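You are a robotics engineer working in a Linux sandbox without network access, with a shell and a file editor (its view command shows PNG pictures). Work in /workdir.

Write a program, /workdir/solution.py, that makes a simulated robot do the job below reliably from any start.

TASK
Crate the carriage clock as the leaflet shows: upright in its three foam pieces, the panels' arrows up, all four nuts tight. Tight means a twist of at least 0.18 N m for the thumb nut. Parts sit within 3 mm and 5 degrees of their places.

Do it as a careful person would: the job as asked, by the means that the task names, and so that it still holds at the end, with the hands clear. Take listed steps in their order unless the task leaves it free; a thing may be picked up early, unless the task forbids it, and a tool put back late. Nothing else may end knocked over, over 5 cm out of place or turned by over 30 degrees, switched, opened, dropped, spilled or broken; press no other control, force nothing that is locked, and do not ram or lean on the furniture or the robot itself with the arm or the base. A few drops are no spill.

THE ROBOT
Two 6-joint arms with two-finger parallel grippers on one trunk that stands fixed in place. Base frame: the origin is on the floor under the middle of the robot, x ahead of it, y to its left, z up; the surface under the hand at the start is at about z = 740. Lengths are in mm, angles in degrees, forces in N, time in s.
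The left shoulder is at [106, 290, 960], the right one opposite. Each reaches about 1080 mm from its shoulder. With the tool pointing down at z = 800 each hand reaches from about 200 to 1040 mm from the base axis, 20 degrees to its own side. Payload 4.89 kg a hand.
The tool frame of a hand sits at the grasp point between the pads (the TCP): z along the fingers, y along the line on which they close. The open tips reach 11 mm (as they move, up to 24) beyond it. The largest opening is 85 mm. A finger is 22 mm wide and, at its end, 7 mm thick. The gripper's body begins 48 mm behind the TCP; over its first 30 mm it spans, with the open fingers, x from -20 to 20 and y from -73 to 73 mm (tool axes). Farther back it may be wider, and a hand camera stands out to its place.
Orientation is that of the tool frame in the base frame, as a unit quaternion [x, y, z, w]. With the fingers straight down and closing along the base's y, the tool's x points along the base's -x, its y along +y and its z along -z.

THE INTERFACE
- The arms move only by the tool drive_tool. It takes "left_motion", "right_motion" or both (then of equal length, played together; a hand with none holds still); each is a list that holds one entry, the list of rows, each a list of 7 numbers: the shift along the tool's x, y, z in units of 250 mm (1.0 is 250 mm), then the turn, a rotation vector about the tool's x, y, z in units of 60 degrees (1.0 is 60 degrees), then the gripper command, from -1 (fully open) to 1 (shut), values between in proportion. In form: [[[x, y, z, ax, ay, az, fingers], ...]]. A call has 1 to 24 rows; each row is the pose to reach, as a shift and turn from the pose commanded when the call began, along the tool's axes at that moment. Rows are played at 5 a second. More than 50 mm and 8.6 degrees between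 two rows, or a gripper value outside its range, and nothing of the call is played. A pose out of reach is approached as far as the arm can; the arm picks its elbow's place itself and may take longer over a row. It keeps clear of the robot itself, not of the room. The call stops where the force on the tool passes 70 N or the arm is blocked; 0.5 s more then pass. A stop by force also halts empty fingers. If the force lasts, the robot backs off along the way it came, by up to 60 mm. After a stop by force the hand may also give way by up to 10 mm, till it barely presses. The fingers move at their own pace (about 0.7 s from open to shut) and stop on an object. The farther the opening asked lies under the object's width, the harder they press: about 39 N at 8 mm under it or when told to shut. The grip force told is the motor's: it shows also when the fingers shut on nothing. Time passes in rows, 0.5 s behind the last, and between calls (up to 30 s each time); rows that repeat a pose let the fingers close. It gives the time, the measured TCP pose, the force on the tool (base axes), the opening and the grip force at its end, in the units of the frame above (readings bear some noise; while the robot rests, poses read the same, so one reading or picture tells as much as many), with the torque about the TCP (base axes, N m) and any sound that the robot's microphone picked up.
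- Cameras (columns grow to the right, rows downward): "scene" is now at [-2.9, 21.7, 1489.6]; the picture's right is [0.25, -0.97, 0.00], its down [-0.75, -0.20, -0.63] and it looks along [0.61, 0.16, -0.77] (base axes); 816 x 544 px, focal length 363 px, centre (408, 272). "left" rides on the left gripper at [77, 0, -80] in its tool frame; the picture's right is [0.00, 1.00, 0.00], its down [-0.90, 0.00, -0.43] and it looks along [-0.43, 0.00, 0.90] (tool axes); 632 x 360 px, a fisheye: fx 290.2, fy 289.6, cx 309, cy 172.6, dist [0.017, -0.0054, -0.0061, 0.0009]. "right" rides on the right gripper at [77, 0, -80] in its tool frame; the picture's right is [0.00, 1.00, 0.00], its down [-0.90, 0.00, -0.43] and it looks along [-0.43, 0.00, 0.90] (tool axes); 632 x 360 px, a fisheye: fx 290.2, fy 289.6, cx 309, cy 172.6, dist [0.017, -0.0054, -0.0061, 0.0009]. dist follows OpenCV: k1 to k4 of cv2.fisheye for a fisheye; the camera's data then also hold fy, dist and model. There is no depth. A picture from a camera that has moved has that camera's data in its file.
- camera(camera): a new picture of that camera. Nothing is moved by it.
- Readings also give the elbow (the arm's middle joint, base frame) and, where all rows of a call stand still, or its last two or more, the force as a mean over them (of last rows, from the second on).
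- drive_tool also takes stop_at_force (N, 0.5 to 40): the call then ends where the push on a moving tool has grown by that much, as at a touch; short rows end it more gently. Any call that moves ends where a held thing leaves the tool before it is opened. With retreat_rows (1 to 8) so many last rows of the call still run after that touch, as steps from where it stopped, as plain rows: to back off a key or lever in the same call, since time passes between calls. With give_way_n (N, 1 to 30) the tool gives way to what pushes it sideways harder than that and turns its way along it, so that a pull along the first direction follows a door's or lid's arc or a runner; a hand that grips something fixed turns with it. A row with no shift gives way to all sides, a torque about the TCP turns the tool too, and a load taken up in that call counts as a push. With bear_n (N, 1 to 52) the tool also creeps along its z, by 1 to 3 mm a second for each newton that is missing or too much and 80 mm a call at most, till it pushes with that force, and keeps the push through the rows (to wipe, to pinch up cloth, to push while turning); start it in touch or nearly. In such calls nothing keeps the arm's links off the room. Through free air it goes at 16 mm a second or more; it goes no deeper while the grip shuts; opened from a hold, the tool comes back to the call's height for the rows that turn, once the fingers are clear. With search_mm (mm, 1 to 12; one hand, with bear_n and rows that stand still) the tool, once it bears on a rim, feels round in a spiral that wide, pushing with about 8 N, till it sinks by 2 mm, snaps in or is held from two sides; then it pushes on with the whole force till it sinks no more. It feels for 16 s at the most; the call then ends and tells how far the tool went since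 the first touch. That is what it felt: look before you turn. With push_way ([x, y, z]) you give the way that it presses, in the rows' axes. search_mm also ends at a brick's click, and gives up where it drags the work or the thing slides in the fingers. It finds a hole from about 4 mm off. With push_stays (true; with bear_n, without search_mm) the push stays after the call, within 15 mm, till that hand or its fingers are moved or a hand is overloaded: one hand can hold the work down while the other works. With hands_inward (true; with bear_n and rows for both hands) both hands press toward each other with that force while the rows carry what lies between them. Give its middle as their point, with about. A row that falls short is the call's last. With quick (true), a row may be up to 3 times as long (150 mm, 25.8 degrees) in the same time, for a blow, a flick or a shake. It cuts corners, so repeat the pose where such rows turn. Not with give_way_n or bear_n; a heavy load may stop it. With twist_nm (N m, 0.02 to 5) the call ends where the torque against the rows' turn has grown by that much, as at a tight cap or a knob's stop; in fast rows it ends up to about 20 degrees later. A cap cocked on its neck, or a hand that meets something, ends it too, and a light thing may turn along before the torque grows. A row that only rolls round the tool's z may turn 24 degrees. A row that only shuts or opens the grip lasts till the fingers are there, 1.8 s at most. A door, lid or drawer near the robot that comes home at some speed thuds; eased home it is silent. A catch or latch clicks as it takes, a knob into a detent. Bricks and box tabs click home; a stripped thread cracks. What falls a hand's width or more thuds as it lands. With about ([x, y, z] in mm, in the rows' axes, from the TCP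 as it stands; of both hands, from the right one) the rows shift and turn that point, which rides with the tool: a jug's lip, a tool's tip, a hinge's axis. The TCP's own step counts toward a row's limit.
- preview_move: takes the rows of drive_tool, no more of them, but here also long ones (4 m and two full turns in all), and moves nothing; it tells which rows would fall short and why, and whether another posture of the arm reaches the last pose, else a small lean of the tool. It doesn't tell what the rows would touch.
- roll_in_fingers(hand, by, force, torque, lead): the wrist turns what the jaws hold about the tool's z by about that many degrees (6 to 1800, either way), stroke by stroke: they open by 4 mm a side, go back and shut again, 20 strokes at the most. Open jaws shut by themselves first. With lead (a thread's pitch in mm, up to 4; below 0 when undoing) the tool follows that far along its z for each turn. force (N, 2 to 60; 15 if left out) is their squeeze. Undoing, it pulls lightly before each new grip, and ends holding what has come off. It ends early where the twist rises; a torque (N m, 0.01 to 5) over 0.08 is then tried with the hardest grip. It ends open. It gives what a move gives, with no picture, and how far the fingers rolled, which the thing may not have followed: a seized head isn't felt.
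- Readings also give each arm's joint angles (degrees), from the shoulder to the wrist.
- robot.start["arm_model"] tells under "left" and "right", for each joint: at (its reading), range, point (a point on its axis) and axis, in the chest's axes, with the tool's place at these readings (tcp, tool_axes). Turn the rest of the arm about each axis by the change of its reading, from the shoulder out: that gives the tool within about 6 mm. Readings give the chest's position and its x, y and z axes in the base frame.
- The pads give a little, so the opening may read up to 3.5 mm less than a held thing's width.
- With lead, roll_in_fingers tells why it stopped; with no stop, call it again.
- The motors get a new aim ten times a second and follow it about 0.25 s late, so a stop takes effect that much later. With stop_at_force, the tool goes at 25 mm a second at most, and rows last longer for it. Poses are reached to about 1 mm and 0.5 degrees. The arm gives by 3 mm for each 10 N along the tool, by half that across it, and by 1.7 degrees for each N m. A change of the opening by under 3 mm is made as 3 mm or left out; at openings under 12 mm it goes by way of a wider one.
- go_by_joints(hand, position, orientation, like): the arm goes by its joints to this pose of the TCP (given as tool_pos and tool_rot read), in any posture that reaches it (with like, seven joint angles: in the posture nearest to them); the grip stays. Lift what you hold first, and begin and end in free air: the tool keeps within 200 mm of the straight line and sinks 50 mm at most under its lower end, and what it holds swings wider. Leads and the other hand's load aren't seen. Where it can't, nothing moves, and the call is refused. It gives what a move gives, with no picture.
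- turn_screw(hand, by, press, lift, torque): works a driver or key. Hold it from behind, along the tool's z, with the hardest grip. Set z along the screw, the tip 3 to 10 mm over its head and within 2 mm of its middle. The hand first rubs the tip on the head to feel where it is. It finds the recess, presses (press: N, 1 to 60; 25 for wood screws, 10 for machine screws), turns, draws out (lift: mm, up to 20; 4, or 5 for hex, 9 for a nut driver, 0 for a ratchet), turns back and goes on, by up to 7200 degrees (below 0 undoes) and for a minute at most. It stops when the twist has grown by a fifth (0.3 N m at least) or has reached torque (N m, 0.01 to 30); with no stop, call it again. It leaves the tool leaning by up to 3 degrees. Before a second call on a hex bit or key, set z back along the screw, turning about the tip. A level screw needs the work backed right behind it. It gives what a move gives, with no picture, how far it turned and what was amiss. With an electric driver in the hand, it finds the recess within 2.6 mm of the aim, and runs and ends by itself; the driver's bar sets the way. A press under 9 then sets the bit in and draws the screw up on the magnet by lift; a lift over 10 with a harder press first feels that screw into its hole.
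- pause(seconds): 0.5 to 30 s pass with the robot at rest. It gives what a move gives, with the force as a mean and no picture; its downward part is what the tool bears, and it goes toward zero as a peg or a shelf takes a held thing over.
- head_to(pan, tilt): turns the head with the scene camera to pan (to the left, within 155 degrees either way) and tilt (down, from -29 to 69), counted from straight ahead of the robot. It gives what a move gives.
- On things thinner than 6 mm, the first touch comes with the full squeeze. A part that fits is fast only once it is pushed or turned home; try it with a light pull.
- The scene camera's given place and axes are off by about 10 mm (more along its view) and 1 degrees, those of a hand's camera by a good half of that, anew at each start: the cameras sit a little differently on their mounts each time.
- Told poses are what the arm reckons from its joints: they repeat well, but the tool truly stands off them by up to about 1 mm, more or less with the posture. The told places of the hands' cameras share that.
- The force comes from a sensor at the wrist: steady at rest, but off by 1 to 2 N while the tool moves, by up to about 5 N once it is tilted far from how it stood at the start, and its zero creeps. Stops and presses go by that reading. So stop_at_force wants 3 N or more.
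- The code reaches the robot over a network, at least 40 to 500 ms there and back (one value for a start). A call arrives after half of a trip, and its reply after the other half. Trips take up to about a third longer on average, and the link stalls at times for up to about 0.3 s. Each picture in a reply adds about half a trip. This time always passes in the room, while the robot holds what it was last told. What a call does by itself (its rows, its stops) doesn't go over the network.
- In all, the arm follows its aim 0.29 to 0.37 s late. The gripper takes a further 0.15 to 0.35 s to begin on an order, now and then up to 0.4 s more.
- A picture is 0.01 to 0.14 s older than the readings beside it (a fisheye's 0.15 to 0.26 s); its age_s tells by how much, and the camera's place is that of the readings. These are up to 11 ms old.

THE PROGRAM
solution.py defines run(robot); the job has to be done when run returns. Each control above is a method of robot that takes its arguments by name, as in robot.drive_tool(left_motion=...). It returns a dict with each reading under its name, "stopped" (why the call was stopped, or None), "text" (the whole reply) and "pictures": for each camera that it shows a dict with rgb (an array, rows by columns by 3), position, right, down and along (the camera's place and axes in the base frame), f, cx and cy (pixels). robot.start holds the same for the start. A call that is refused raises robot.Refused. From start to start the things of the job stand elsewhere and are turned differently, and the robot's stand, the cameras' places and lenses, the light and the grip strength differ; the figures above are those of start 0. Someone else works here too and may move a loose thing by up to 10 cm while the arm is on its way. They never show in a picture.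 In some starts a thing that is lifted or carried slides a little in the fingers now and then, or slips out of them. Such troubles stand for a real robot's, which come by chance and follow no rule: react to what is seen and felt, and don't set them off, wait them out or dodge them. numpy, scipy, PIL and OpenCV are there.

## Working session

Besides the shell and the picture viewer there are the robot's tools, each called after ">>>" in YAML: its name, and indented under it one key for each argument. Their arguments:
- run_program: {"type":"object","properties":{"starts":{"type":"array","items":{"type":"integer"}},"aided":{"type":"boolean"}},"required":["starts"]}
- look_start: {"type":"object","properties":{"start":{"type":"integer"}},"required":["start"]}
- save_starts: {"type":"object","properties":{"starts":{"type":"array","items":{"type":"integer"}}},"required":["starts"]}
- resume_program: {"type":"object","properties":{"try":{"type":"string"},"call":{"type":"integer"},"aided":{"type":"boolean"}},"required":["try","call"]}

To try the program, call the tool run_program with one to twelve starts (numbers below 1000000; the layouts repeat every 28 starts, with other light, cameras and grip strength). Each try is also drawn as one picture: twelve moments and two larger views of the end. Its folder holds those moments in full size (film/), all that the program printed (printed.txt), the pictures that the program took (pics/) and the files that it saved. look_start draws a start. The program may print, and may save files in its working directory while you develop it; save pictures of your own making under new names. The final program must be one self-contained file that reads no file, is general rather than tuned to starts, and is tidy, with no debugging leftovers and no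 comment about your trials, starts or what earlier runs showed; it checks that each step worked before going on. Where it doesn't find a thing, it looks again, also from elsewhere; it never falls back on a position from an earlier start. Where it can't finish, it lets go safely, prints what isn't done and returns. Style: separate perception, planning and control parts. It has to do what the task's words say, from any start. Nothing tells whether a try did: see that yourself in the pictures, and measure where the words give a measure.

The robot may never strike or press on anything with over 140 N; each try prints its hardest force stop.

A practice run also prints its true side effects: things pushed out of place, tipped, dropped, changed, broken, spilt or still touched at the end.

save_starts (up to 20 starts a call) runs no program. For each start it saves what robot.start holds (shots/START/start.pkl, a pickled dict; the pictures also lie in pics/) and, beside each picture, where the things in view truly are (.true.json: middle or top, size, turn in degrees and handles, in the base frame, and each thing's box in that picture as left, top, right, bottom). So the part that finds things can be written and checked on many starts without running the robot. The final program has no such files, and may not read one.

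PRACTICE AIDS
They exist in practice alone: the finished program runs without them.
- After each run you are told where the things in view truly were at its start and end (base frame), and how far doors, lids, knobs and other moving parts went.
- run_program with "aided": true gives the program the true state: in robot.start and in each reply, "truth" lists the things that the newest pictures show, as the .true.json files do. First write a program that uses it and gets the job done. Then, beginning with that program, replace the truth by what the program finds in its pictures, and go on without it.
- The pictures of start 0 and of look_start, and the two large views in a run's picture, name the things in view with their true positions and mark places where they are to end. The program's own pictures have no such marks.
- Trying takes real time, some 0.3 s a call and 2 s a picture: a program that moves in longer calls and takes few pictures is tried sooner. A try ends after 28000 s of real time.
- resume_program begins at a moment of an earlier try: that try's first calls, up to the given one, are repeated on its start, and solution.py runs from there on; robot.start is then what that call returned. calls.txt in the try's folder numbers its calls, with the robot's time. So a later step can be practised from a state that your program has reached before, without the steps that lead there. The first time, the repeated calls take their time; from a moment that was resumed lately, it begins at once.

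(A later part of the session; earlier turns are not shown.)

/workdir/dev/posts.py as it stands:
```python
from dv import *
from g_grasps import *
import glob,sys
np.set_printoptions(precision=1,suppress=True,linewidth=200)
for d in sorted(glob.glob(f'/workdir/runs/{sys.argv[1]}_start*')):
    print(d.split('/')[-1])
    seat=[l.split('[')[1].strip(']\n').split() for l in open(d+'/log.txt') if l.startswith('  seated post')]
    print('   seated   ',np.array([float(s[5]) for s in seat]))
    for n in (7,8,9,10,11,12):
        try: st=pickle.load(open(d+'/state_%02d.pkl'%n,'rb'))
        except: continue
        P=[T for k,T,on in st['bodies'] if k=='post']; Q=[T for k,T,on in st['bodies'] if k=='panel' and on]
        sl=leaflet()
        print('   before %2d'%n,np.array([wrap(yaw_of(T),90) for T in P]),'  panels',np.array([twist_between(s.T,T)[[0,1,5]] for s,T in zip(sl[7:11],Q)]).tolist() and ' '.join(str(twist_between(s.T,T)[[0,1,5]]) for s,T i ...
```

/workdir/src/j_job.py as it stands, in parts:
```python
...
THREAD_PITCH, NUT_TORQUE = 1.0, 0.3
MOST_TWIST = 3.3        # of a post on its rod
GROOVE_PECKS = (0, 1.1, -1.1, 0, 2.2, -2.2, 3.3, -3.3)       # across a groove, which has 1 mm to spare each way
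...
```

```bash
cd /workdir && cat dev/trace.py; grep "=====" runs/019_start60/log.txt | sed -n 10,14p; dev/py dev/posts.py 019 2>&1 | tail -15
```

```text
import pickle, time, traceback, builtins
np.set_printoptions(suppress=True,precision=2,linewidth=170)
LOG=open('log.txt','w'); T0=time.time(); JOB=[None]; NC=[0]; NV=[0]; PENDING=[]
def note(*a): builtins.print(*[round(float(x),2) if isinstance(x,(float,np.floating)) else x for x in a],file=LOG,flush=True)
def snapshot(job):
    s=job.scene
    return dict(bodies=[(b.kind,b.T,bool(b.sits_on)) for b in s.bodies],clutter=s.clutter,bare=s.bare,mounts={h:(a.mount.T,a.mount.tint) for h,a in job.arms.items()},
        grips={h:a.grip for h,a in job.arms.items()},arm=job.arm and job.arm.side,to_do=len(job.to_do),surveys=job.surveys,call=NC[0],start=job.start0)
def flush_views():
    job=JOB[0]
    for name,pic,v,load in PENDING:
        pickle.dump(dict(pic=pic,tool=v.tool,w=v.opening,mount=(v.mount.T,v.mount.tint),bodies=[(b.kind,b.world,False) for b in job.scene.bodies]+([(load.kind,load.T,True)] if load else [])),open(name,'wb'))
    PENDING.clear()
_call=Link.call; CMD={}; GOAL={}; _print=builtins.print; NP=[0]
def print(*a):
    note('PRINT',*a); NP[0]+=1
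    if NP[0]<3 or str(a[0]).startswith(('Not done','The clock','Stopped','Trace')): _print(*a)
def L(x): return '['+' '.join('%.1f'%v for v in x)+']'
def call(self,name,**kw):
    flush_views()
    for h,a in JOB[0].arms.items(): CMD.setdefault(h,a.tool)
    r=_call(self,name,**kw); NC[0]+=1
    if name!='camera':
        h='left' if 'left_motion' in kw or kw.get('hand')=='left' else 'right'; err=''
        for g,a in JOB[0].arms.items():
            if g+'_motion' in kw and not r['stopped'] and 'bear_n' not in kw:
                row=np.array(kw[g+'_motion'][0][-1]); CMD[g]=CMD[g]@pose(row[:3]*250,spin(row[3:6]*60))
                if g==h and g in GOAL: err='e%s c%s a%.1f'%(L((a.tool-GOAL[g])[:3,3]),L((a.tool-CMD[g])[:3,3]),gap(a.tool,GOAL[g])[1])
            elif g==h: CMD[g]=a.tool
        opts=' '.join('%s=%s'%(k.replace('stop_at_force','saf'),v) for k,v in kw.items() if 'motion' not in k and k not in('hand','push_way'))
        extra={k:v for k,v in r.items() if not k.startswith(('left','right','chest','head','stopped','stops so')) and k not in('t','text','pictures','truth')}
        stop=(r['stopped'] or '').replace('the force on the tool changed by as much as was asked','TOUCH').replace('stopped in row ','r').split('; the commanded')[0]
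        note('   #%d'%NC[0],name[:5],h[0],opts,len(kw.get(h+'_motion',[[]])[0]),'t',r['t'],L(r[h+'_tool_pos']),'F'+L(r[h+'_force']),'w',r[h+'_grip_width'],r[h+'_finger_force'],stop[:150],extra or '',err,'M',r[h+'_ft_torque'])
    self.last=r
    return r
Link.call=call
_rows=Arm.rows
def rows(self,path): GOAL[self.side]=path[-1]; return _rows(self,path)
Arm.rows=rows
_look=Arm.look
def look(self):
    v=_look(self); NV[0]+=1; note('  view',NV[0],self.side[0])
    PENDING.append(('v%03d.pkl'%NV[0],self.link.last['pictures'][self.side],v,self.load)); return v
Arm.look=look
def wrap_method(cls,name,before=None,after=None):
    f=getattr(cls,name)
    def g(self,*a,**k):
        if before: before(self,*a,**k)
        try: r=f(self,*a,**k)
        except Setback as e:
            if name in('fetch','insert','check','stand_on_bench'): note('SETBACK',name,e)
            raise
        if after: after(self,r,*a,**k)
        return r
    setattr(cls,name,g)
def on_pack(job,slot):
    n=19-len(job.to_do); note('=====',n,slot.kind,'call',NC[0],'t',job.link.readings['t'],'real %.0f'%(time.time()-T0)); pickle.dump(snapshot(job),open('state_%02d.pkl'%n,'wb'))
def on_fetch(job,p):
    note('== plan',p.part.kind,p.side,'slot' if p.slot else 'bench %s'%p.goal[:3,3],np.int_(p.part.centre),'tilt %.0f'%tilt_of(p.part.world),'lean',p.grasp.lean,'heading %.0f'%heading_of(p.pick),'open',p.opening_in,p.opening_out,'cost',getattr(job.planner,'cost',0))
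def on_found(sc,r,*a,**k):
    note('FOUND lacking',{k:sc.lacking(k) for k in LOOKS if sc.lacking(k)},'low',[(b.kind,round(b.worth,2),tuple(np.int_(b.centre).tolist())) for b in sc.bodies if getattr(b,'worth',1)<SURE and not b.sits_on])
wrap_method(Job,'pack',on_pack); wrap_method(Job,'fetch',on_fetch)
for n in ('insert','check','stand_on_bench'): wrap_method(Job,n)
wrap_method(Scene,'begin',None,on_found); wrap_method(Scene,'search',None,on_found)
_init=Job.__init__
def init(self,robot):
    JOB[0]=self
    if RESUME:
        st=pickle.load(open(RESUME,'rb')); 
        for k in ('arm_model','chest position','chest axes'): robot.start.setdefault(k,st['start'][k])
    _init(self,robot); self.start0={k:v for k,v in robot.start.items() if k in('arm_model','chest position','chest axes')}
    if RESUME:
        s=self.scene; s.bodies=[Body(k,T) for k,T,_ in st['bodies']]; s.clutter,s.bare=st['clutter'],st['bare']
        for b,(_,_,on) in zip(s.bodies,st['bodies']): b.sits_on=s.base if on else None
        for b,sl in zip(s.packed(),leaflet()): b.seat=sl.T; assert b.kind==sl.kind
        for h,a in self.arms.items(): a.mount.T,a.mount.tint=st['mounts'][h]; a.grip=st['grips'][h]
        self.arm=self.arms.get(st['arm']); self.to_do=self.to_do[-st['to_do']:]; self.surveys=st['surveys']; NC[0]=st['call']
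        s.begin=lambda views:None; survey=self.survey
        def skip(): self.survey=survey
        self.survey=skip
Job.__init__=init
_pack=Job.pack
def pack(self,slot):
    if 19-len(self.to_do)>=STOP: raise Unfinished('dev stop')
    return _pack(self,slot)
Job.pack=pack
_run=run
def run(robot):
    try: _run(robot)
    except Exception:
        note(traceback.format_exc()); print(traceback.format_exc()[-600:])
    flush_views(); note('END t',JOB[0].link.readings['t'],'real %.0f'%(time.time()-T0)); pickle.dump(snapshot(JOB[0]),open('state_end.pkl','wb'))
===== 9 panel call 258 t 695.2 real 1321
===== 10 panel call 284 t 770.3 real 1416
===== 11 pad call 313 t 844.5 real 1520
===== 12 top call 335 t 900.9 real 1577
===== 13 bar call 353 t 944.3 real 1633
   seated    [ 0.3 -0.3 -0.5 -0.3]
   before  7 [-0.  -0.4 -0.2 -0.3]   panels []
   before  8 [-0.3  1.6  0.  -0.8]   panels [ 0.1 -0.6 -0.3]
   before  9 [ 0.2  1.6 -1.2 -0.8]   panels [-0.2 -0.6 -0.4] [ 0.2 -0.4 -0. ]
   before 10 [ 0.1  0.7 -1.2 -1. ]   panels [-0.3 -1.  -0.2] [ 0.2 -0.  -0.3] [ 0.1 -0.9 -0.4]
   before 11 [ 1.4  1.2  0.  -1.3]   panels [-0.  -0.1 -0.1] [ 0.7 -0.6 -0.3] [-0.1 -1.1 -0.2] [-0.3  0.4 -0.1]
   before 12 [ 0.1  0.1 -0.2 -0.5]   panels [-0.  -0.2 -0. ] [-0.  -0.5 -0.4] [-0.2 -1.3 -0.1] [-0.8  0.4 -0. ]
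019_start70
   seated    [ 0.1 -0.  -0.2 -0.3]
   before  7 [-0.3 -0.5 -0.  -0.4]   panels []
   before  8 [-0.3 -3.7 -0.2  0.3]   panels [-0.1  0.9  1. ]
   before  9 [ 0.5 -3.8 -0.6 -0.1]   panels [0.4 0.9 0.8] [ 0.2 -0.3 -0. ]
   before 10 [ 0.2 -3.9 -0.4  0.3]   panels [-0.1  0.8  0.8] [ 1.1 -0.2  0.1] [ 0.   0.4 -0.1]
   before 11 [-0.1 -3.2  0.5 -0.6]   panels [0.2 1.2 1. ] [ 1.1 -0.5  0.3] [0.7 0.3 0.3] [0.1 0.5 0.1]
   before 12 [ 0.2 -0.1  0.9 -2.5]   panels [0.  1.7 0. ] [-0.4 -0.1 -0.1] [-0.5 -0.4  0.5] [ 0.3  1.2 -0.1]
```

```bash
cd /workdir && grep "===== 12" runs/019_start70/log.txt; cat > /tmp/x.py <<'EOF'
MOST_TWIST=0.6
EOF
dev/mk 13 /workdir/runs/019_start70/state_12.pkl /tmp/x.py; python -c "import ast;ast.parse(open('solution.py').read())"
```

```text
===== 12 top call 375 t 959.8 real 1743
built 2534 lines
```

>>> resume_program:
  try: "019_start70"
  call: 375

```text
start 70: the program ran to its end; ended at 1233 s after 133 calls; force stops 0; side effects: none; picture: runs/020_start70/film.png
truly, at the start (base frame, mm): crate base middle [725.0, 95.0, 826.0], turned -90.0 degrees; foam cradle middle [640.0, 300.0, 757.0], turned -90.0 degrees; foam collar middle [792.0, 466.0, 767.0], turned -6.0 degrees; foam pad middle [630.0, 481.0, 750.0], turned -85.0 degrees; carriage clock middle [913.0, 432.0, 778.0], turned -1.0 degrees; corner post middle [555.0, -59.0, 795.0], turned -176.0 degrees; side panel middle [592.0, -311.0, 800.0], turned -98.0 degrees; corner post middle [785.0, -284.0, 795.0], turned -86.0 degrees; side panel middle [628.0, -322.0, 800.0], turned -98.0 degrees; corner post middle [667.0, -226.0, 769.0], turned 82.0 degrees; side panel middle [671.0, -323.0, 800.0], turned -98.0 degrees; corner post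 middle [610.0, 18.0, 763.0], turned -12.0 degrees; side panel middle [711.0, -327.0, 800.0], turned -98.0 degrees; crate top middle [915.0, -239.0, 750.0], turned -172.0 degrees; clamp bar middle [733.0, -95.0, 746.0], turned -85.0 degrees; clamp bar middle [788.0, -90.0, 746.0], turned -90.0 degrees
truly, at the end (base frame, mm): crate base middle [726.0, 94.0, 826.0], turned -90.0 degrees; foam cradle middle [725.0, 94.0, 783.0], turned 0.0 degrees; foam collar middle [725.0, 94.0, 827.0], turned -89.0 degrees; foam pad middle [727.0, 93.0, 864.0], turned -89.0 degrees; carriage clock middle [725.0, 94.0, 816.0], turned -89.0 degrees; corner post middle [794.0, 162.0, 821.0], turned -179.0 degrees; side panel middle [795.0, 94.0, 820.0], turned -90.0 degrees; corner post middle [795.0, 25.0, 821.0], turned 91.0 degrees; side panel middle [726.0, 161.0, 820.0], turned -179.0 degrees; corner post middle [658.0, 26.0, 821.0], turned 91.0 degrees; side panel middle [727.0, 25.0, 820.0], turned -180.0 degrees; corner post middle [658.0, 161.0, 821.0], turned -89.0 degrees; side panel middle [658.0, 93.0, 820.0], turned 90.0 degrees; crate top middle [726.0, 93.0, 886.0], turned -90.0 degrees; clamp bar middle [733.0, -95.0, 746.0], turned -85.0 degrees; clamp bar middle [788.0, -90.0, 746.0], turned -90.0 degrees
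Stopped: dev stop.
Not done: bar, bar, nut, nut, nut, nut
```

```bash
cd /workdir && W=200 dev/lg 020 70 | sed 's/ c\[[^]]*\]//' | grep -v "view " | cut -c1-190 | head -120
```

```text
===== 12 top call 482 t 1167.0 real 1539
== plan top right slot [ 916 -239  749] tilt 0 lean 0 heading 8 open 36 36 cost 6.44
   #483 drive l  5 t 1169.1 [725.4 9.4 951.6] F[0.8 0.1 0.2] w 47.7 0.2   e[-0.2 0.2 0.0] a0.0
   #484 drive l  11 t 1173.1 [546.8 389.0 1021.6] F[0.3 0.6 -0.1] w 47.7 0.0   e[0.3 -0.3 -0.7] a0.2
   #485 drive l  10 t 1176.0 [398.9 699.4 1080.0] F[0.7 0.4 0.3] w 47.7 0.1   e[-1.1 -0.6 0.0] a0.3
   #486 drive r  12 t 1179.5 [556.0 -267.0 1019.7] F[0.4 -0.3 0.2] w 22.0 0.1   e[0.1 0.2 0.0] a0.3
   #487 drive r  11 t 1182.6 [685.1 93.2 970.2] F[-0.1 -0.8 0.0] w 22.0 0.1   e[-0.5 -0.4 0.2] a0.2
  crate [0.85] 1072 [ 0.24  0.03 -0.03  0.03 -0.03 -0.02]
   #489 drive r  19 t 1188.1 [917.2 -239.2 884.4] F[0.3 0.0 -0.2] w 35.9 0.1   e[0.3 -0.0 0.4] a0.4
   #490 drive r saf=5 1 t 1189.8 [917.3 -238.8 866.1] F[0.7 -0.1 0.2] w 35.9 0.0   e[0.4 0.4 -0.2] a0.4
  track top [0.81] [ 2.19 -1.04  1.3  -0.1   0.15  0.01]
   #492 drive r saf=4.0 2 t 1193.2 [914.0 -238.5 814.9] F[0.2 0.1 0.3] w 35.9 0.1   e[-0.3 0.2 0.3] a0.4
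  track top [0.81] [ 0.04 -0.    0.05  0.02 -0.01  0.02]
   #494 drive r saf=4.0 8 t 1196.7 [914.9 -238.4 772.5] F[0.5 0.1 0.7] w 35.9 0.1   e[0.7 0.3 -0.2] a0.4
  short [-0.68  0.16  0.19 -0.22 -0.37 -0.13]
   #495 drive r  2 t 1198.6 [914.9 -238.5 772.7] F[-0.1 -0.3 0.6] w 19.9 43.7   e[0.0 -0.1 0.2] a0.0
   #496 drive r saf=5.0 5 t 1204.6 [914.9 -238.5 897.5] F[0.1 -0.1 -1.2] w 19.9 43.9   e[0.0 0.0 0.4] a0.0
  load top [0.68 0.69 0.68 0.64] [-0.21  0.04 -0.21  0.16 -0.08  0.1 ]
   #498 drive r  8 t 1207.7 [725.4 -237.7 958.5] F[0.6 -0.3 -1.3] w 19.9 43.7   e[-0.3 0.8 -0.2] a0.0
   #499 drive r  15 t 1211.7 [726.4 93.5 965.4] F[0.2 -0.2 -0.9] w 19.9 43.6   e[0.8 -0.4 -0.1] a0.2
  load top [0.67 0.66 0.64 0.6  0.58 0.35 0.58 0.58] [ 0.01 -0.02  0.    0.    0.   -0.  ]
  off 1.09 [ -0.79   0.41 -10.9 ]
   #501 drive r saf=5 2 t 1214.1 [725.7 94.1 954.5] F[0.2 0.4 -0.8] w 19.9 44.2   e[0.1 0.2 0.0] a0.3
  load top [0.62 0.61 0.59 0.55 0.53 0.29 0.53 0.53] [-0.   -0.01  0.    0.    0.   -0.  ]
  off 0.49 [-0.1  -0.19 -0.  ]
   #503 drive r saf=4.0 13 t 1219.5 [725.9 93.8 908.8] F[0.6 -0.1 0.0] w 19.9 44.0 r13 (right hand): TOUCH  
  height 1.3
   #504 drive r  2 t 1221.2 [726.0 93.9 908.7] F[0.4 0.4 0.5] w 35.9 0.1   e[0.1 0.1 -0.1] a0.1
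   #505 drive r  11 t 1224.3 [726.1 93.9 968.2] F[0.4 -0.1 0.0] w 35.9 0.0   e[0.1 0.0 -0.5] a0.0
  crate [0.7] 378 [ 0.11  0.2   1.09  0.   -0.04  0.05]
  track top [0.74] [-0.01 -0.25  0.08  0.39 -0.07 -0.01]
  seated top 0.73 False [ 0.03  0.48  0.   -0.   -0.   -0.05]
PRINT Stopped: dev stop.
   #507 drive r  12 t 1229.5 [548.9 -337.7 1031.6] F[0.5 0.0 0.3] w 35.9 0.0   e[0.7 1.4 2.4] a0.4
   #508 drive r  11 t 1232.6 [399.7 -700.2 1079.2] F[0.3 0.1 0.5] w 35.9 0.0   e[-0.3 -0.2 -0.8] a0.2
PRINT Not done: bar bar nut nut nut nut
END t 1232.6 real 1633
```

```bash
cd /workdir && sed 's/ c\[[^]]*\]//' runs/020_start70/log.txt | grep -v "view " | cut -c1-170 | grep -n "twists\|track\|short\|SETBACK\|w 2[0-9]\.\|w 3[0-3]\.\|TOUCH" | grep -v "w 22.0" | head -70
```

```text
8:  twists [ 4.3   0.46  0.56 -3.  ]
10:  track post [0.73] [ 0.22  0.26  0.24  0.03 -0.06 -0.06]
12:  track post [0.77] [-0.22  0.25  0.03  0.22  0.27  0.15]
14:  short [ 0.05  0.13 -0.15 -0.22  0.    0.15]
15:   #393 drive l  2 t 995.7 [811.9 163.9 881.3] F[0.2 0.5 0.5] w 30.0 44.4   e[0.2 0.0 0.1] a0.1 M [-0.07, 0.04, 0.0]
16:   #394 drive l  4 t 997.4 [811.1 162.6 881.6] F[0.0 0.1 0.1] w 30.0 43.4   e[0.6 0.3 0.9] a0.5 M [-0.02, 0.01, -0.01]
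26:  twists [ 0.67  0.79  0.41 -3.2 ]
28:  track post [0.8] [ 0.14 -0.04 -0.13 -0.02  0.19 -0.29]
30:  track post [0.8] [ 0.36  0.09  0.14  0.03 -0.36  0.27]
32:  short [-0.3   0.03 -0.38  0.05  0.06  0.1 ]
33:   #414 drive l  2 t 1036.7 [641.6 25.5 881.3] F[-0.2 1.2 0.8] w 30.0 44.4   e[0.0 0.2 0.1] a0.0 M [-0.08, 0.01, 0.01]
34:   #415 drive l  4 t 1038.4 [641.7 25.3 881.3] F[0.2 0.2 2.5] w 30.0 43.7   e[0.2 0.1 0.5] a0.3 M [-0.03, 0.03, -0.02]
44:  twists [0.91 0.63 0.62 0.66]
46:  track post [0.69, 0.69, 0.7] [ 1.49  1.05  1.24  1.18 -0.8  -0.18]
48:  track post [0.78] [ 0.1  -0.47 -0.15 -0.57 -0.27 -0.08]
50:  short [-0.55  0.78 -0.39  0.18  0.09 -0.19]
51:   #435 drive l  2 t 1077.2 [811.6 163.0 881.7] F[0.3 0.7 0.4] w 30.0 43.3   e[0.4 -0.8 0.0] a0.6 M [-0.08, 0.04, 0.0]
52:   #436 drive l  1 t 1078.3 [810.4 161.9 882.1] F[0.0 1.3 4.2] w 30.0 44.0   e[0.1 -0.5 1.5] a0.4 M [-0.19, 0.16, 0.01]
62:  twists [0.53 0.5  0.44 0.72]
64:  track post [0.8] [-0.22 -0.19 -0.94  0.03  0.7  -0.22]
66:  track post [0.77] [-0.1   0.17  0.5  -0.04  0.19  0.01]
68:  short [ 0.27 -0.01  0.49  0.02  0.11  0.43]
69:   #456 drive l  2 t 1116.9 [641.6 24.8 880.3] F[0.1 0.3 0.8] w 30.0 44.0   e[0.1 0.0 0.1] a0.0 M [-0.08, 0.04, 0.0]
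70:   #457 drive l  1 t 1118.0 [641.2 25.1 881.1] F[-0.1 0.5 0.3] w 30.0 43.5   e[0.0 -0.1 0.2] a0.5 M [-0.07, 0.02, 0.0]
80:  twists [0.54 0.74 0.72 0.47]
84:  track post [0.73] [-0.06  0.23 -0.26 -0.13  0.12  0.16]
86:  track post [0.77] [ 0.22  0.49  0.77  0.44 -0.18 -0.05]
88:  short [-0.04 -0.23  0.1  -0.07  0.09  0.1 ]
89:   #479 drive l  2 t 1161.8 [795.4 8.3 881.5] F[0.0 0.2 0.8] w 30.0 44.0   e[0.0 0.0 0.3] a0.0 M [-0.02, 0.02, 0.01]
90:   #480 drive l  1 t 1162.9 [794.9 9.2 882.1] F[1.4 -0.1 3.0] w 30.0 43.9   e[0.7 -0.0 1.3] a0.4 M [-0.05, -0.01, -0.01]
103:  track top [0.81] [ 2.19 -1.04  1.3  -0.1   0.15  0.01]
105:  track top [0.81] [ 0.04 -0.    0.05  0.02 -0.01  0.02]
107:  short [-0.68  0.16  0.19 -0.22 -0.37 -0.13]
118:   #503 drive r saf=4.0 13 t 1219.5 [725.9 93.8 908.8] F[0.6 -0.1 0.0] w 19.9 44.0 r13 (right hand): TOUCH   M [0.06, 0.05, -0.01]
123:  track top [0.74] [-0.01 -0.25  0.08  0.39 -0.07 -0.01]
```

```bash
cd /workdir && sed -i 's/^MOST_TWIST = 3.3 /MOST_TWIST = 2.8 /' src/j_job.py && dev/mk && rm -rf /tmp/src_021 && cp -r src /tmp/src_021
```

```text
built 2533 lines
```

>>> run_program:
  starts: [67,71,72,74,75,76,77,79,81,82,83,86]

```text
start 67: the program ran to its end; ended at 1832 s after 483 calls; force stops 0; side effects: none; picture: runs/021_start67/film.png
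truly, at the start (base frame, mm): crate base middle [625.0, 45.0, 826.0], turned -90.0 degrees; foam cradle middle [518.0, 238.0, 757.0], turned -91.0 degrees; foam collar middle [781.0, 405.0, 767.0], turned -8.0 degrees; foam pad middle [499.0, 431.0, 750.0], turned 117.0 degrees; carriage clock middle [664.0, 187.0, 778.0], turned -13.0 degrees; corner post middle [477.0, 5.0, 795.0], turned -157.0 degrees; side panel middle [495.0, -319.0, 800.0], turned -92.0 degrees; corner post middle [491.0, -194.0, 803.0], turned 0.0 degrees; side panel middle [535.0, -320.0, 800.0], turned -92.0 degrees; corner post middle [559.0, -194.0, 803.0], turned 90.0 degrees; side panel middle [575.0, -321.0, 800.0], turned -92.0 degrees; corner post middle [599.0, -69.0, 777.0], turned -90.0 degrees; side panel middle [615.0, -323.0, 800.0], turned -92.0 degrees; crate top middle [756.0, -322.0, 750.0], turned -90.0 degrees; clamp bar middle [630.0, -140.0, 746.0], turned -90.0 degrees; clamp bar middle [688.0, -140.0, 746.0], turned -90.0 degrees
truly, at the end (base frame, mm): crate base middle [621.0, 46.0, 826.0], turned -90.0 degrees; corner post middle [553.0, 114.0, 821.0], turned -92.0 degrees; corner post middle [552.0, -23.0, 821.0], turned 1.0 degrees; side panel middle [551.0, 46.0, 820.0], turned 90.0 degrees; corner post middle [688.0, -23.0, 821.0], turned 90.0 degrees; side panel middle [619.0, -24.0, 820.0], turned 179.0 degrees; crate top middle [622.0, 45.0, 886.0], turned -91.0 degrees; clamp bar middle [554.0, 45.0, 888.0], turned -90.0 degrees; clamp bar middle [689.0, 44.0, 888.0], turned -90.0 degrees; thumb nut middle [554.0, 114.0, 901.0], turned 75.0 degrees; thumb nut middle [552.0, -22.0, 901.0], turned -62.0 degrees; thumb nut middle [688.0, -23.0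, 901.0], turned 51.0 degrees; thumb nut middle [690.0, 113.0, 901.0], turned -95.0 degrees; label middle [584.0, -775.0, 815.0], turned -90.0 degrees; white lead middle [569.0, 690.0, 742.0]; label feeder middle [621.0, -775.0, 777.0], turned -90.0 degrees
The clock is crated.

start 71: the program ran to its end; ended at 1938 s after 492 calls; force stops 0; side effects: none; picture: runs/021_start71/film.png
truly, at the start (base frame, mm): crate base middle [625.0, 45.0, 826.0], turned -90.0 degrees; foam cradle middle [533.0, 266.0, 757.0], turned -87.0 degrees; foam collar middle [762.0, 384.0, 767.0], turned 13.0 degrees; foam pad middle [552.0, 454.0, 750.0], turned -163.0 degrees; carriage clock middle [659.0, 209.0, 778.0], turned -162.0 degrees; corner post middle [462.0, -63.0, 795.0], turned 161.0 degrees; side panel middle [468.0, -364.0, 800.0], turned -91.0 degrees; corner post middle [507.0, -278.0, 797.0], turned 84.0 degrees; side panel middle [507.0, -369.0, 801.0], turned -91.0 degrees; corner post middle [564.0, -230.0, 803.0], turned 86.0 degrees; side panel middle [548.0, -366.0, 800.0], turned -91.0 degrees; corner post middle [569.0, -162.0, 803.0], turned 176.0 degrees; side panel middle [588.0, -366.0, 800.0], turned -91.0 degrees; crate top middle [750.0, -331.0, 750.0], turned -93.0 degrees; clamp bar middle [624.0, -169.0, 746.0], turned -93.0 degrees; clamp bar middle [699.0, -142.0, 746.0], turned -90.0 degrees
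truly, at the end (base frame, mm): crate base middle [623.0, 44.0, 826.0], turned -91.0 degrees; side panel middle [622.0, -25.0, 820.0], turned 180.0 degrees; corner post middle [554.0, -24.0, 821.0], turned -2.0 degrees; side panel middle [556.0, 44.0, 820.0], turned -90.0 degrees; corner post middle [556.0, 112.0, 821.0], turned -91.0 degrees; corner post middle [689.0, -24.0, 821.0], turned 90.0 degrees; crate top middle [623.0, 44.0, 886.0], turned -90.0 degrees; clamp bar middle [691.0, 44.0, 888.0], turned -90.0 degrees; clamp bar middle [556.0, 45.0, 888.0], turned -91.0 degrees; thumb nut middle [691.0, 112.0, 901.0], turned -111.0 degrees; thumb nut middle [555.0, 113.0, 901.0], turned -99.0 degrees; thumb nut middle [554.0, -23.0, 901.0], turned -54.0 degrees; thumb nut middle [690.0, -24.0, 901.0], turned 137.0 degrees; label middle [584.0, -775.0, 815.0], turned -90.0 degrees; white lead middle [569.0, 690.0, 742.0]; label feeder middle [621.0, -775.0, 777.0], turned -90.0 degrees
collar: the collar left the fingers
The clock is crated.

start 72: the program ran to its end; ended at 2004 s after 567 calls; force stops 0; side effects: none; picture: runs/021_start72/film.png
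truly, at the start (base frame, mm): crate base middle [625.0, -5.0, 826.0], turned -90.0 degrees; foam cradle middle [551.0, 200.0, 757.0], turned -102.0 degrees; foam collar middle [748.0, 370.0, 767.0], turned -41.0 degrees; foam pad middle [569.0, 410.0, 750.0], turned -89.0 degrees; carriage clock middle [679.0, 212.0, 778.0], turned 83.0 degrees; corner post middle [491.0, -43.0, 795.0], turned 124.0 degrees; side panel middle [489.0, -396.0, 800.0], turned -91.0 degrees; corner post middle [512.0, -307.0, 795.0], turned -141.0 degrees; side panel middle [533.0, -397.0, 800.0], turned -91.0 degrees; corner post middle [559.0, -269.0, 803.0], turned 81.0 degrees; side panel middle [569.0, -397.0, 800.0], turned -91.0 degrees; corner post middle [557.0, -123.0, 795.0], turned 99.0 degrees; side panel middle [609.0, -398.0, 800.0], turned -91.0 degrees; crate top middle [815.0, -359.0, 750.0], turned -88.0 degrees; clamp bar middle [621.0, -206.0, 746.0], turned -93.0 degrees; clamp bar middle [674.0, -208.0, 746.0], turned -95.0 degrees
truly, at the end (base frame, mm): crate base middle [621.0, -4.0, 826.0], turned -90.0 degrees; side panel middle [622.0, -72.0, 820.0], turned -180.0 degrees; corner post middle [553.0, -71.0, 821.0], turned 0.0 degrees; side panel middle [552.0, -3.0, 820.0], turned 90.0 degrees; corner post middle [690.0, -71.0, 821.0], turned 93.0 degrees; corner post middle [553.0, 64.0, 821.0], turned -91.0 degrees; crate top middle [622.0, -4.0, 886.0], turned -90.0 degrees; clamp bar middle [554.0, -4.0, 888.0], turned 90.0 degrees; clamp bar middle [690.0, -4.0, 888.0], turned 90.0 degrees; thumb nut middle [553.0, -72.0, 901.0], turned -159.0 degrees; thumb nut middle [553.0, 64.0, 901.0], turned -154.0 degrees; thumb nut middle [689.0, 65.0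, 901.0], turned 148.0 degrees; thumb nut middle [689.0, -71.0, 901.0], turned 32.0 degrees; label middle [584.0, -825.0, 815.0], turned -90.0 degrees; white lead middle [569.0, 746.0, 742.0]; white lead middle [569.0, 640.0, 742.0]
nut: the way was blocked
nut: the nut is not where it was
The clock is crated.

start 74: the program ran to its end; ended at 607 s after 284 calls; force stops 0; side effects: none; picture: runs/021_start74/film.png
truly, at the start (base frame, mm): crate base middle [625.0, 95.0, 826.0], turned -90.0 degrees; foam cradle middle [559.0, 306.0, 757.0], turned -89.0 degrees; foam collar middle [723.0, 390.0, 767.0], turned 5.0 degrees; foam pad middle [558.0, 516.0, 750.0], turned 170.0 degrees; carriage clock middle [679.0, 235.0, 778.0], turned 114.0 degrees; corner post middle [504.0, -87.0, 803.0], turned 19.0 degrees; side panel middle [478.0, -318.0, 800.0], turned -91.0 degrees; corner post middle [831.0, -145.0, 795.0], turned -1.0 degrees; side panel middle [518.0, -319.0, 800.0], turned -91.0 degrees; corner post middle [563.0, -101.0, 803.0], turned 155.0 degrees; side panel middle [558.0, -319.0, 800.0], turned -91.0 degrees; corner post middle [577.0, -39.0, 795.0], turned 97.0 degrees; side panel middle [598.0, -320.0, 800.0], turned -91.0 degrees; crate top middle [764.0, -270.0, 750.0], turned -89.0 degrees; clamp bar middle [641.0, -95.0, 746.0], turned -85.0 degrees; clamp bar middle [688.0, -90.0, 746.0], turned -90.0 degrees
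truly, at the end (base frame, mm): crate base middle [624.0, 95.0, 826.0], turned -90.0 degrees; foam cradle middle [624.0, 95.0, 783.0], turned -90.0 degrees; foam collar middle [624.0, 95.0, 827.0], turned 90.0 degrees; foam pad middle [558.0, 516.0, 750.0], turned 170.0 degrees; carriage clock middle [624.0, 93.0, 816.0], turned -90.0 degrees; corner post middle [692.0, 28.0, 821.0], turned 90.0 degrees; side panel middle [478.0, -318.0, 800.0], turned -91.0 degrees; corner post middle [831.0, -145.0, 795.0], turned -1.0 degrees; side panel middle [518.0, -319.0, 800.0], turned -91.0 degrees; corner post middle [693.0, 164.0, 821.0], turned 180.0 degrees; side panel middle [558.0, -319.0, 800.0], turned -91.0 degrees; corner post middle [556.0, 163.0, 821.0], turned -90.0 degrees; side panel middle [598.0, -320.0, 800.0], turned -91.0 degrees; crate top middle [764.0, -270.0, 750.0], turned -89.0 degrees; clamp bar middle [641.0, -95.0, 746.0], turned -85.0 degrees; clamp bar middle [688.0, -90.0, 746.0], turned -90.0 degrees
post: no way was found to take the post
post: no way was found to take the post
Stopped: the post could not be put in.
Not done: post, panel, panel, panel, panel, pad, top, bar, bar, nut, nut, nut, nut

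start 75: the program ran to its end; ended at 1877 s after 514 calls; force stops 0; side effects: none; picture: runs/021_start75/film.png
truly, at the start (base frame, mm): crate base middle [675.0, 145.0, 826.0], turned -90.0 degrees; foam cradle middle [591.0, 367.0, 757.0], turned -90.0 degrees; foam collar middle [836.0, 509.0, 767.0], turned 97.0 degrees; foam pad middle [607.0, 543.0, 750.0], turned -69.0 degrees; carriage clock middle [714.0, 394.0, 778.0], turned -25.0 degrees; corner post middle [551.0, -73.0, 803.0], turned -97.0 degrees; side panel middle [599.0, -294.0, 800.0], turned -83.0 degrees; corner post middle [531.0, -149.0, 803.0], turned 35.0 degrees; side panel middle [639.0, -289.0, 800.0], turned -83.0 degrees; corner post middle [584.0, -160.0, 803.0], turned 18.0 degrees; side panel middle [679.0, -284.0, 800.0], turned -83.0 degrees; corner post middle [634.0, -6.0, 755.0], turned -8.0 degrees; side panel middle [718.0, -279.0, 800.0], turned -83.0 degrees; crate top middle [883.0, -196.0, 750.0], turned -168.0 degrees; clamp bar middle [696.0, -86.0, 746.0], turned -90.0 degrees; clamp bar middle [738.0, -40.0, 746.0], turned -90.0 degrees
truly, at the end (base frame, mm): crate base middle [671.0, 145.0, 826.0], turned -91.0 degrees; corner post middle [740.0, 212.0, 821.0], turned 179.0 degrees; corner post middle [738.0, 76.0, 821.0], turned 91.0 degrees; corner post middle [604.0, 215.0, 821.0], turned -92.0 degrees; side panel middle [603.0, 146.0, 820.0], turned -91.0 degrees; corner post middle [603.0, 78.0, 821.0], turned 89.0 degrees; side panel middle [670.0, 77.0, 820.0], turned -1.0 degrees; crate top middle [673.0, 146.0, 886.0], turned -91.0 degrees; clamp bar middle [740.0, 143.0, 888.0], turned 89.0 degrees; clamp bar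 middle [604.0, 147.0, 888.0], turned 89.0 degrees; thumb nut middle [604.0, 214.0, 901.0], turned -68.0 degrees; thumb nut middle [738.0, 76.0, 901.0], turned -27.0 degrees; thumb nut middle [740.0, 212.0, 901.0], turned 133.0 degrees; thumb nut middle [602.0, 78.0, 901.0], turned -163.0 degrees; label middle [634.0, -675.0, 815.0], turned -90.0 degrees; yellow lead middle [619.0, 684.0, 742.0]
The clock is crated.

start 76: the program ran to its end; ended at 1955 s after 472 calls; force stops 0; side effects: none; picture: runs/021_start76/film.png
truly, at the start (base frame, mm): crate base middle [625.0, 95.0, 826.0], turned -90.0 degrees; foam cradle middle [550.0, 320.0, 757.0], turned 3.0 degrees; foam collar middle [670.0, 507.0, 767.0], turned 14.0 degrees; foam pad middle [506.0, 473.0, 750.0], turned -94.0 degrees; carriage clock middle [668.0, 350.0, 778.0], turned 55.0 degrees; corner post middle [484.0, -18.0, 795.0], turned 66.0 degrees; side panel middle [489.0, -301.0, 800.0], turned -96.0 degrees; corner post middle [500.0, -170.0, 803.0], turned 19.0 degrees; side panel middle [529.0, -305.0, 800.0], turned -96.0 degrees; corner post middle [483.0, -125.0, 803.0], turned -148.0 degrees; side panel middle [569.0, -310.0, 800.0], turned -96.0 degrees; corner post middle [566.0, -126.0, 803.0], turned 144.0 degrees; side panel middle [609.0, -314.0, 800.0], turned -96.0 degrees; crate top middle [739.0, -286.0, 750.0], turned -89.0 degrees; clamp bar middle [625.0, -96.0, 746.0], turned -94.0 degrees; clamp bar middle [688.0, -90.0, 746.0], turned -90.0 degrees
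truly, at the end (base frame, mm): crate base middle [620.0, 92.0, 826.0], turned -93.0 degrees; corner post middle [549.0, 28.0, 821.0], turned -3.0 degrees; side panel middle [552.0, 95.0, 820.0], turned -93.0 degrees; corner post middle [555.0, 164.0, 821.0], turned -93.0 degrees; corner post middle [684.0, 21.0, 821.0], turned 87.0 degrees; side panel middle [617.0, 24.0, 820.0], turned 177.0 degrees; crate top middle [621.0, 92.0, 886.0], turned -93.0 degrees; clamp bar middle [551.0, 94.0, 888.0], turned -93.0 degrees; clamp bar middle [689.0, 88.0, 888.0], turned -93.0 degrees; thumb nut middle [691.0, 157.0, 901.0], turned -40.0 degrees; thumb nut middle [684.0, 21.0, 901.0], turned -143.0 degrees; thumb nut middle [548.0, 28.0, 901.0], turned -52.0 degrees; thumb nut middle [555.0, 163.0, 901.0], turned -176.0 degrees; label middle [584.0, -725.0, 815.0], turned -90.0 degrees; white lead middle [569.0, 740.0, 742.0]; label feeder middle [621.0, -725.0, 777.0], turned -90.0 degrees
The clock is crated.

start 77: the program ran to its end; ended at 2086 s after 611 calls; force stops 0; side effects: none; picture: runs/021_start77/film.png
truly, at the start (base frame, mm): crate base middle [575.0, 45.0, 826.0], turned -90.0 degrees; foam cradle middle [490.0, 250.0, 757.0], turned -90.0 degrees; foam collar middle [739.0, 416.0, 767.0], turned 45.0 degrees; foam pad middle [505.0, 437.0, 750.0], turned -24.0 degrees; carriage clock middle [599.0, 222.0, 778.0], turned 164.0 degrees; corner post middle [408.0, -141.0, 795.0], turned -7.0 degrees; side panel middle [438.0, -332.0, 800.0], turned -100.0 degrees; corner post middle [512.0, -78.0, 785.0], turned -83.0 degrees; side panel middle [477.0, -339.0, 800.0], turned -100.0 degrees; corner post middle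 [495.0, -219.0, 803.0], turned -138.0 degrees; side panel middle [517.0, -346.0, 800.0], turned -100.0 degrees; corner post middle [427.0, -88.0, 795.0], turned 122.0 degrees; side panel middle [556.0, -353.0, 800.0], turned -100.0 degrees; crate top middle [765.0, -323.0, 750.0], turned 96.0 degrees; clamp bar middle [580.0, -140.0, 746.0], turned -90.0 degrees; clamp bar middle [631.0, -283.0, 746.0], turned 85.0 degrees
truly, at the end (base frame, mm): crate base middle [569.0, 45.0, 826.0], turned -93.0 degrees; corner post middle [634.0, -27.0, 821.0], turned 86.0 degrees; corner post middle [498.0, -20.0, 821.0], turned 85.0 degrees; corner post middle [506.0, 117.0, 821.0], turned -91.0 degrees; side panel middle [565.0, -24.0, 820.0], turned 177.0 degrees; side panel middle [502.0, 48.0, 820.0], turned -94.0 degrees; crate top middle [569.0, 45.0, 886.0], turned -94.0 degrees; clamp bar middle [638.0, 41.0, 888.0], turned -93.0 degrees; clamp bar middle [502.0, 49.0, 888.0], turned 87.0 degrees; thumb nut middle [641.0, 109.0, 901.0], turned 48.0 degrees; thumb nut middle [497.0, -19.0, 901.0], turned 56.0 degrees; thumb nut middle [505.0, 117.0, 901.0], turned 109.0 degrees; thumb nut middle [633.0, -27.0, 901.0], turned 101.0 degrees; label middle [534.0, -775.0, 815.0], turned -90.0 degrees; white lead middle [519.0, 690.0, 742.0]; label feeder middle [571.0, -775.0, 777.0], turned -90.0 degrees
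post: the post left the fingers
post: the post lies otherwise than planned
The clock is crated.

start 79: the program ran to its end; ended at 669 s after 304 calls; force stops 0; side effects: none; picture: runs/021_start79/film.png
truly, at the start (base frame, mm): crate base middle [525.0, 145.0, 826.0], turned -90.0 degrees; foam cradle middle [495.0, 341.0, 757.0], turned -83.0 degrees; foam collar middle [654.0, 543.0, 767.0], turned -29.0 degrees; foam pad middle [436.0, 497.0, 750.0], turned -173.0 degrees; carriage clock middle [650.0, 406.0, 778.0], turned 98.0 degrees; corner post middle [394.0, 78.0, 755.0], turned 177.0 degrees; side panel middle [435.0, -258.0, 800.0], turned -92.0 degrees; corner post middle [363.0, -154.0, 795.0], turned 176.0 degrees; side panel middle [475.0, -260.0, 800.0], turned -92.0 degrees; corner post middle [542.0, -151.0, 760.0], turned 88.0 degrees; side panel middle [515.0, -261.0, 800.0], turned -92.0 degrees; corner post middle [442.0, -43.0, 803.0], turned -8.0 degrees; side panel middle [559.0, -267.0, 800.0], turned -92.0 degrees; crate top middle [713.0, -201.0, 750.0], turned 83.0 degrees; clamp bar middle [537.0, -49.0, 746.0], turned -89.0 degrees; clamp bar middle [588.0, -40.0, 746.0], turned -90.0 degrees
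truly, at the end (base frame, mm): crate base middle [524.0, 146.0, 826.0], turned -91.0 degrees; foam cradle middle [524.0, 146.0, 783.0], turned -91.0 degrees; foam collar middle [524.0, 147.0, 827.0], turned -91.0 degrees; foam pad middle [436.0, 497.0, 750.0], turned -173.0 degrees; carriage clock middle [524.0, 145.0, 816.0], turned -90.0 degrees; corner post middle [394.0, 78.0, 755.0], turned 177.0 degrees; side panel middle [435.0, -258.0, 800.0], turned -92.0 degrees; corner post middle [593.0, 214.0, 821.0], turned 179.0 degrees; side panel middle [475.0, -260.0, 800.0], turned -92.0 degrees; corner post middle [457.0, 214.0, 821.0], turned -90.0 degrees; side panel middle [515.0, -261.0, 800.0], turned -92.0 degrees; corner post middle [591.0, 76.0, 821.0], turned 90.0 degrees; side panel middle [559.0, -267.0, 800.0], turned -92.0 degrees; crate top middle [713.0, -201.0, 750.0], turned 83.0 degrees; clamp bar middle [537.0, -49.0, 746.0], turned -89.0 degrees; clamp bar middle [588.0, -40.0, 746.0], turned -90.0 degrees
cradle: the cradle is not where it was
post: the post is not where it was
Stopped: the post could not be put in.
Not done: post, panel, panel, panel, panel, pad, top, bar, bar, nut, nut, nut, nut

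start 81: the program ran to its end; ended at 1924 s after 510 calls; force stops 0; side effects: none; picture: runs/021_start81/film.png
truly, at the start (base frame, mm): crate base middle [569.0, 173.0, 826.0], turned -95.0 degrees; foam cradle middle [476.0, 346.0, 757.0], turned -92.0 degrees; foam collar middle [711.0, 547.0, 767.0], turned -136.0 degrees; foam pad middle [515.0, 538.0, 750.0], turned 153.0 degrees; carriage clock middle [605.0, 346.0, 778.0], turned 47.0 degrees; corner post middle [398.0, -75.0, 795.0], turned -171.0 degrees; side panel middle [442.0, -237.0, 800.0], turned -91.0 degrees; corner post middle [472.0, 9.0, 803.0], turned -161.0 degrees; side panel middle [482.0, -238.0, 800.0], turned -91.0 degrees; corner post middle [537.0, -123.0, 795.0], turned -171.0 degrees; side panel middle [522.0, -239.0, 800.0], turned -91.0 degrees; corner post middle [561.0, 38.0, 777.0], turned 166.0 degrees; side panel middle [562.0, -239.0, 800.0], turned -91.0 degrees; crate top middle [759.0, -213.0, 750.0], turned -92.0 degrees; clamp bar middle [585.0, -35.0, 746.0], turned -93.0 degrees; clamp bar middle [638.0, -69.0, 746.0], turned -91.0 degrees
truly, at the end (base frame, mm): crate base middle [566.0, 173.0, 826.0], turned -96.0 degrees; corner post middle [626.0, 97.0, 821.0], turned 83.0 degrees; corner post middle [506.0, 248.0, 821.0], turned -96.0 degrees; side panel middle [557.0, 104.0, 820.0], turned 174.0 degrees; corner post middle [490.0, 112.0, 821.0], turned 81.0 degrees; side panel middle [498.0, 179.0, 820.0], turned -96.0 degrees; crate top middle [566.0, 173.0, 886.0], turned -96.0 degrees; clamp bar middle [634.0, 165.0, 888.0], turned -96.0 degrees; clamp bar middle [499.0, 181.0, 888.0], turned 83.0 degrees; thumb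 nut middle [506.0, 248.0, 901.0], turned -37.0 degrees; thumb nut middle [491.0, 113.0, 901.0], turned 52.0 degrees; thumb nut middle [626.0, 98.0, 901.0], turned -134.0 degrees; thumb nut middle [641.0, 233.0, 901.0], turned 111.0 degrees; label middle [534.0, -675.0, 815.0], turned -90.0 degrees; label feeder middle [571.0, -675.0, 777.0], turned -90.0 degrees; yellow lead middle [519.0, 684.0, 742.0]
The clock is crated.

start 82: the program ran to its end; ended at 498 s after 233 calls; force stops 0; side effects: none; picture: runs/021_start82/film.png
truly, at the start (base frame, mm): crate base middle [575.0, 145.0, 826.0], turned -90.0 degrees; foam cradle middle [498.0, 355.0, 757.0], turned -86.0 degrees; foam collar middle [721.0, 518.0, 767.0], turned -128.0 degrees; foam pad middle [497.0, 517.0, 750.0], turned -106.0 degrees; carriage clock middle [642.0, 336.0, 778.0], turned 171.0 degrees; corner post middle [460.0, -28.0, 803.0], turned -10.0 degrees; side panel middle [449.0, -218.0, 800.0], turned -92.0 degrees; corner post middle [439.0, 119.0, 795.0], turned -39.0 degrees; side panel middle [489.0, -219.0, 800.0], turned -92.0 degrees; corner post middle [510.0, -94.0, 803.0], turned 89.0 degrees; side panel middle [529.0, -220.0, 800.0], turned -92.0 degrees; corner post middle [591.0, 6.0, 767.0], turned -17.0 degrees; side panel middle [569.0, -222.0, 800.0], turned -92.0 degrees; crate top middle [764.0, -203.0, 750.0], turned -98.0 degrees; clamp bar middle [580.0, -40.0, 746.0], turned -90.0 degrees; clamp bar middle [635.0, -83.0, 746.0], turned -94.0 degrees
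truly, at the end (base frame, mm): crate base middle [575.0, 145.0, 826.0], turned -90.0 degrees; foam cradle middle [573.0, 146.0, 783.0], turned -90.0 degrees; foam collar middle [572.0, 146.0, 827.0], turned 0.0 degrees; foam pad middle [497.0, 517.0, 750.0], turned -106.0 degrees; carriage clock middle [572.0, 146.0, 816.0], turned -90.0 degrees; corner post middle [460.0, -28.0, 803.0], turned -10.0 degrees; side panel middle [449.0, -218.0, 800.0], turned -92.0 degrees; corner post middle [439.0, 119.0, 795.0], turned -39.0 degrees; side panel middle [489.0, -219.0, 800.0], turned -92.0 degrees; corner post middle [510.0, -94.0, 803.0], turned 89.0 degrees; side panel middle [529.0, -220.0, 800.0], turned -92.0 degrees; corner post middle [591.0, 6.0, 767.0], turned -17.0 degrees; side panel middle [569.0, -222.0, 800.0], turned -92.0 degrees; crate top middle [764.0, -203.0, 750.0], turned -98.0 degrees; clamp bar middle [580.0, -40.0, 746.0], turned -90.0 degrees; clamp bar middle [635.0, -83.0, 746.0], turned -94.0 degrees
collar: the collar does not sit right
collar: no way was found to take the collar
Stopped: the collar could not be put in.
Not done: collar, post, post, post, post, panel, panel, panel, panel, pad, top, bar, bar, nut, nut, nut, nut

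start 83: the program ran to its end; ended at 671 s after 286 calls; force stops 0; side effects: none; picture: runs/021_start83/film.png
truly, at the start (base frame, mm): crate base middle [525.0, 195.0, 826.0], turned -90.0 degrees; foam cradle middle [444.0, 383.0, 757.0], turned -97.0 degrees; foam collar middle [702.0, 556.0, 767.0], turned 139.0 degrees; foam pad middle [417.0, 600.0, 750.0], turned 56.0 degrees; carriage clock middle [583.0, 334.0, 778.0], turned 92.0 degrees; corner post middle [350.0, -30.0, 795.0], turned -97.0 degrees; side panel middle [364.0, -215.0, 800.0], turned -92.0 degrees; corner post middle [405.0, 63.0, 795.0], turned -67.0 degrees; side panel middle [404.0, -217.0, 800.0], turned -92.0 degrees; corner post middle [472.0, -48.0, 803.0], turned 90.0 degrees; side panel middle [444.0, -218.0, 800.0], turned -92.0 degrees; corner post middle [581.0, -162.0, 795.0], turned 64.0 degrees; side panel middle [484.0, -220.0, 800.0], turned -92.0 degrees; crate top middle [727.0, -161.0, 750.0], turned 109.0 degrees; clamp bar middle [537.0, 8.0, 746.0], turned -94.0 degrees; clamp bar middle [591.0, -7.0, 746.0], turned -90.0 degrees
truly, at the end (base frame, mm): crate base middle [525.0, 195.0, 826.0], turned -90.0 degrees; foam cradle middle [524.0, 196.0, 783.0], turned -90.0 degrees; foam collar middle [524.0, 195.0, 827.0], turned 91.0 degrees; foam pad middle [417.0, 600.0, 750.0], turned 56.0 degrees; carriage clock middle [524.0, 195.0, 816.0], turned -180.0 degrees; corner post middle [350.0, -30.0, 795.0], turned -97.0 degrees; side panel middle [364.0, -215.0, 800.0], turned -92.0 degrees; corner post middle [405.0, 63.0, 795.0], turned -67.0 degrees; side panel middle [404.0, -217.0, 800.0], turned -92.0 degrees; corner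 post middle [472.0, -48.0, 803.0], turned 90.0 degrees; side panel middle [444.0, -218.0, 800.0], turned -92.0 degrees; corner post middle [581.0, -162.0, 795.0], turned 64.0 degrees; side panel middle [484.0, -220.0, 800.0], turned -92.0 degrees; crate top middle [727.0, -161.0, 750.0], turned 109.0 degrees; clamp bar middle [537.0, 8.0, 746.0], turned -94.0 degrees; clamp bar middle [591.0, -7.0, 746.0], turned -90.0 degrees
clock: the clock did not go in
collar: the collar does not sit right
Stopped: the collar could not be put in.
Not done: collar, post, post, post, post, panel, panel, panel, panel, pad, top, bar, bar, nut, nut, nut, nut

start 86: the program ran to its end; ended at 1682 s after 764 calls; force stops 0; side effects: none; picture: runs/021_start86/film.png
truly, at the start (base frame, mm): crate base middle [575.0, 45.0, 826.0], turned -90.0 degrees; foam cradle middle [483.0, 257.0, 757.0], turned -92.0 degrees; foam collar middle [678.0, 453.0, 767.0], turned -111.0 degrees; foam pad middle [489.0, 438.0, 750.0], turned -100.0 degrees; carriage clock middle [744.0, 303.0, 778.0], turned -23.0 degrees; corner post middle [399.0, -145.0, 795.0], turned 175.0 degrees; side panel middle [433.0, -336.0, 800.0], turned -95.0 degrees; corner post middle [441.0, -194.0, 803.0], turned 0.0 degrees; side panel middle [473.0, -340.0, 800.0], turned -95.0 degrees; corner post middle [602.0, -194.0, 767.0], turned -89.0 degrees; side panel middle [513.0, -343.0, 800.0], turned -95.0 degrees; corner post middle [529.0, -73.0, 795.0], turned -176.0 degrees; side panel middle [553.0, -346.0, 800.0], turned -95.0 degrees; crate top middle [706.0, -324.0, 750.0], turned -89.0 degrees; clamp bar middle [580.0, -140.0, 746.0], turned -90.0 degrees; clamp bar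 middle [638.0, -140.0, 746.0], turned -90.0 degrees
truly, at the end (base frame, mm): crate base middle [573.0, 45.0, 826.0], turned -90.0 degrees; foam collar middle [574.0, 45.0, 827.0], turned 0.0 degrees; foam pad middle [573.0, 45.0, 864.0], turned -90.0 degrees; carriage clock middle [573.0, 46.0, 816.0], turned -90.0 degrees; corner post middle [642.0, 112.0, 821.0], turned 180.0 degrees; side panel middle [642.0, 44.0, 820.0], turned -91.0 degrees; corner post middle [505.0, 113.0, 821.0], turned -90.0 degrees; side panel middle [574.0, -23.0, 820.0], turned 180.0 degrees; corner post middle [506.0, -23.0, 821.0], turned 0.0 degrees; side panel middle [505.0, 45.0, 820.0], turned 90.0 degrees; corner post middle [641.0, -24.0, 821.0], turned 90.0 degrees; side panel middle [575.0, 112.0, 820.0], turned 180.0 degrees; crate top middle [574.0, 45.0, 886.0], turned -90.0 degrees; clamp bar middle [581.0, -115.0, 764.0], turned -90.0 degrees; clamp bar middle [642.0, 45.0, 888.0], turned -90.0 degrees; thumb nut middle [399.0, 55.0, 747.0], turned -74.0 degrees
cradle: the fingers did not close on the cradle
cradle: the cradle is not where it was
Stopped: the bar could not be put in.
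Not done: bar, nut, nut, nut, nut
```

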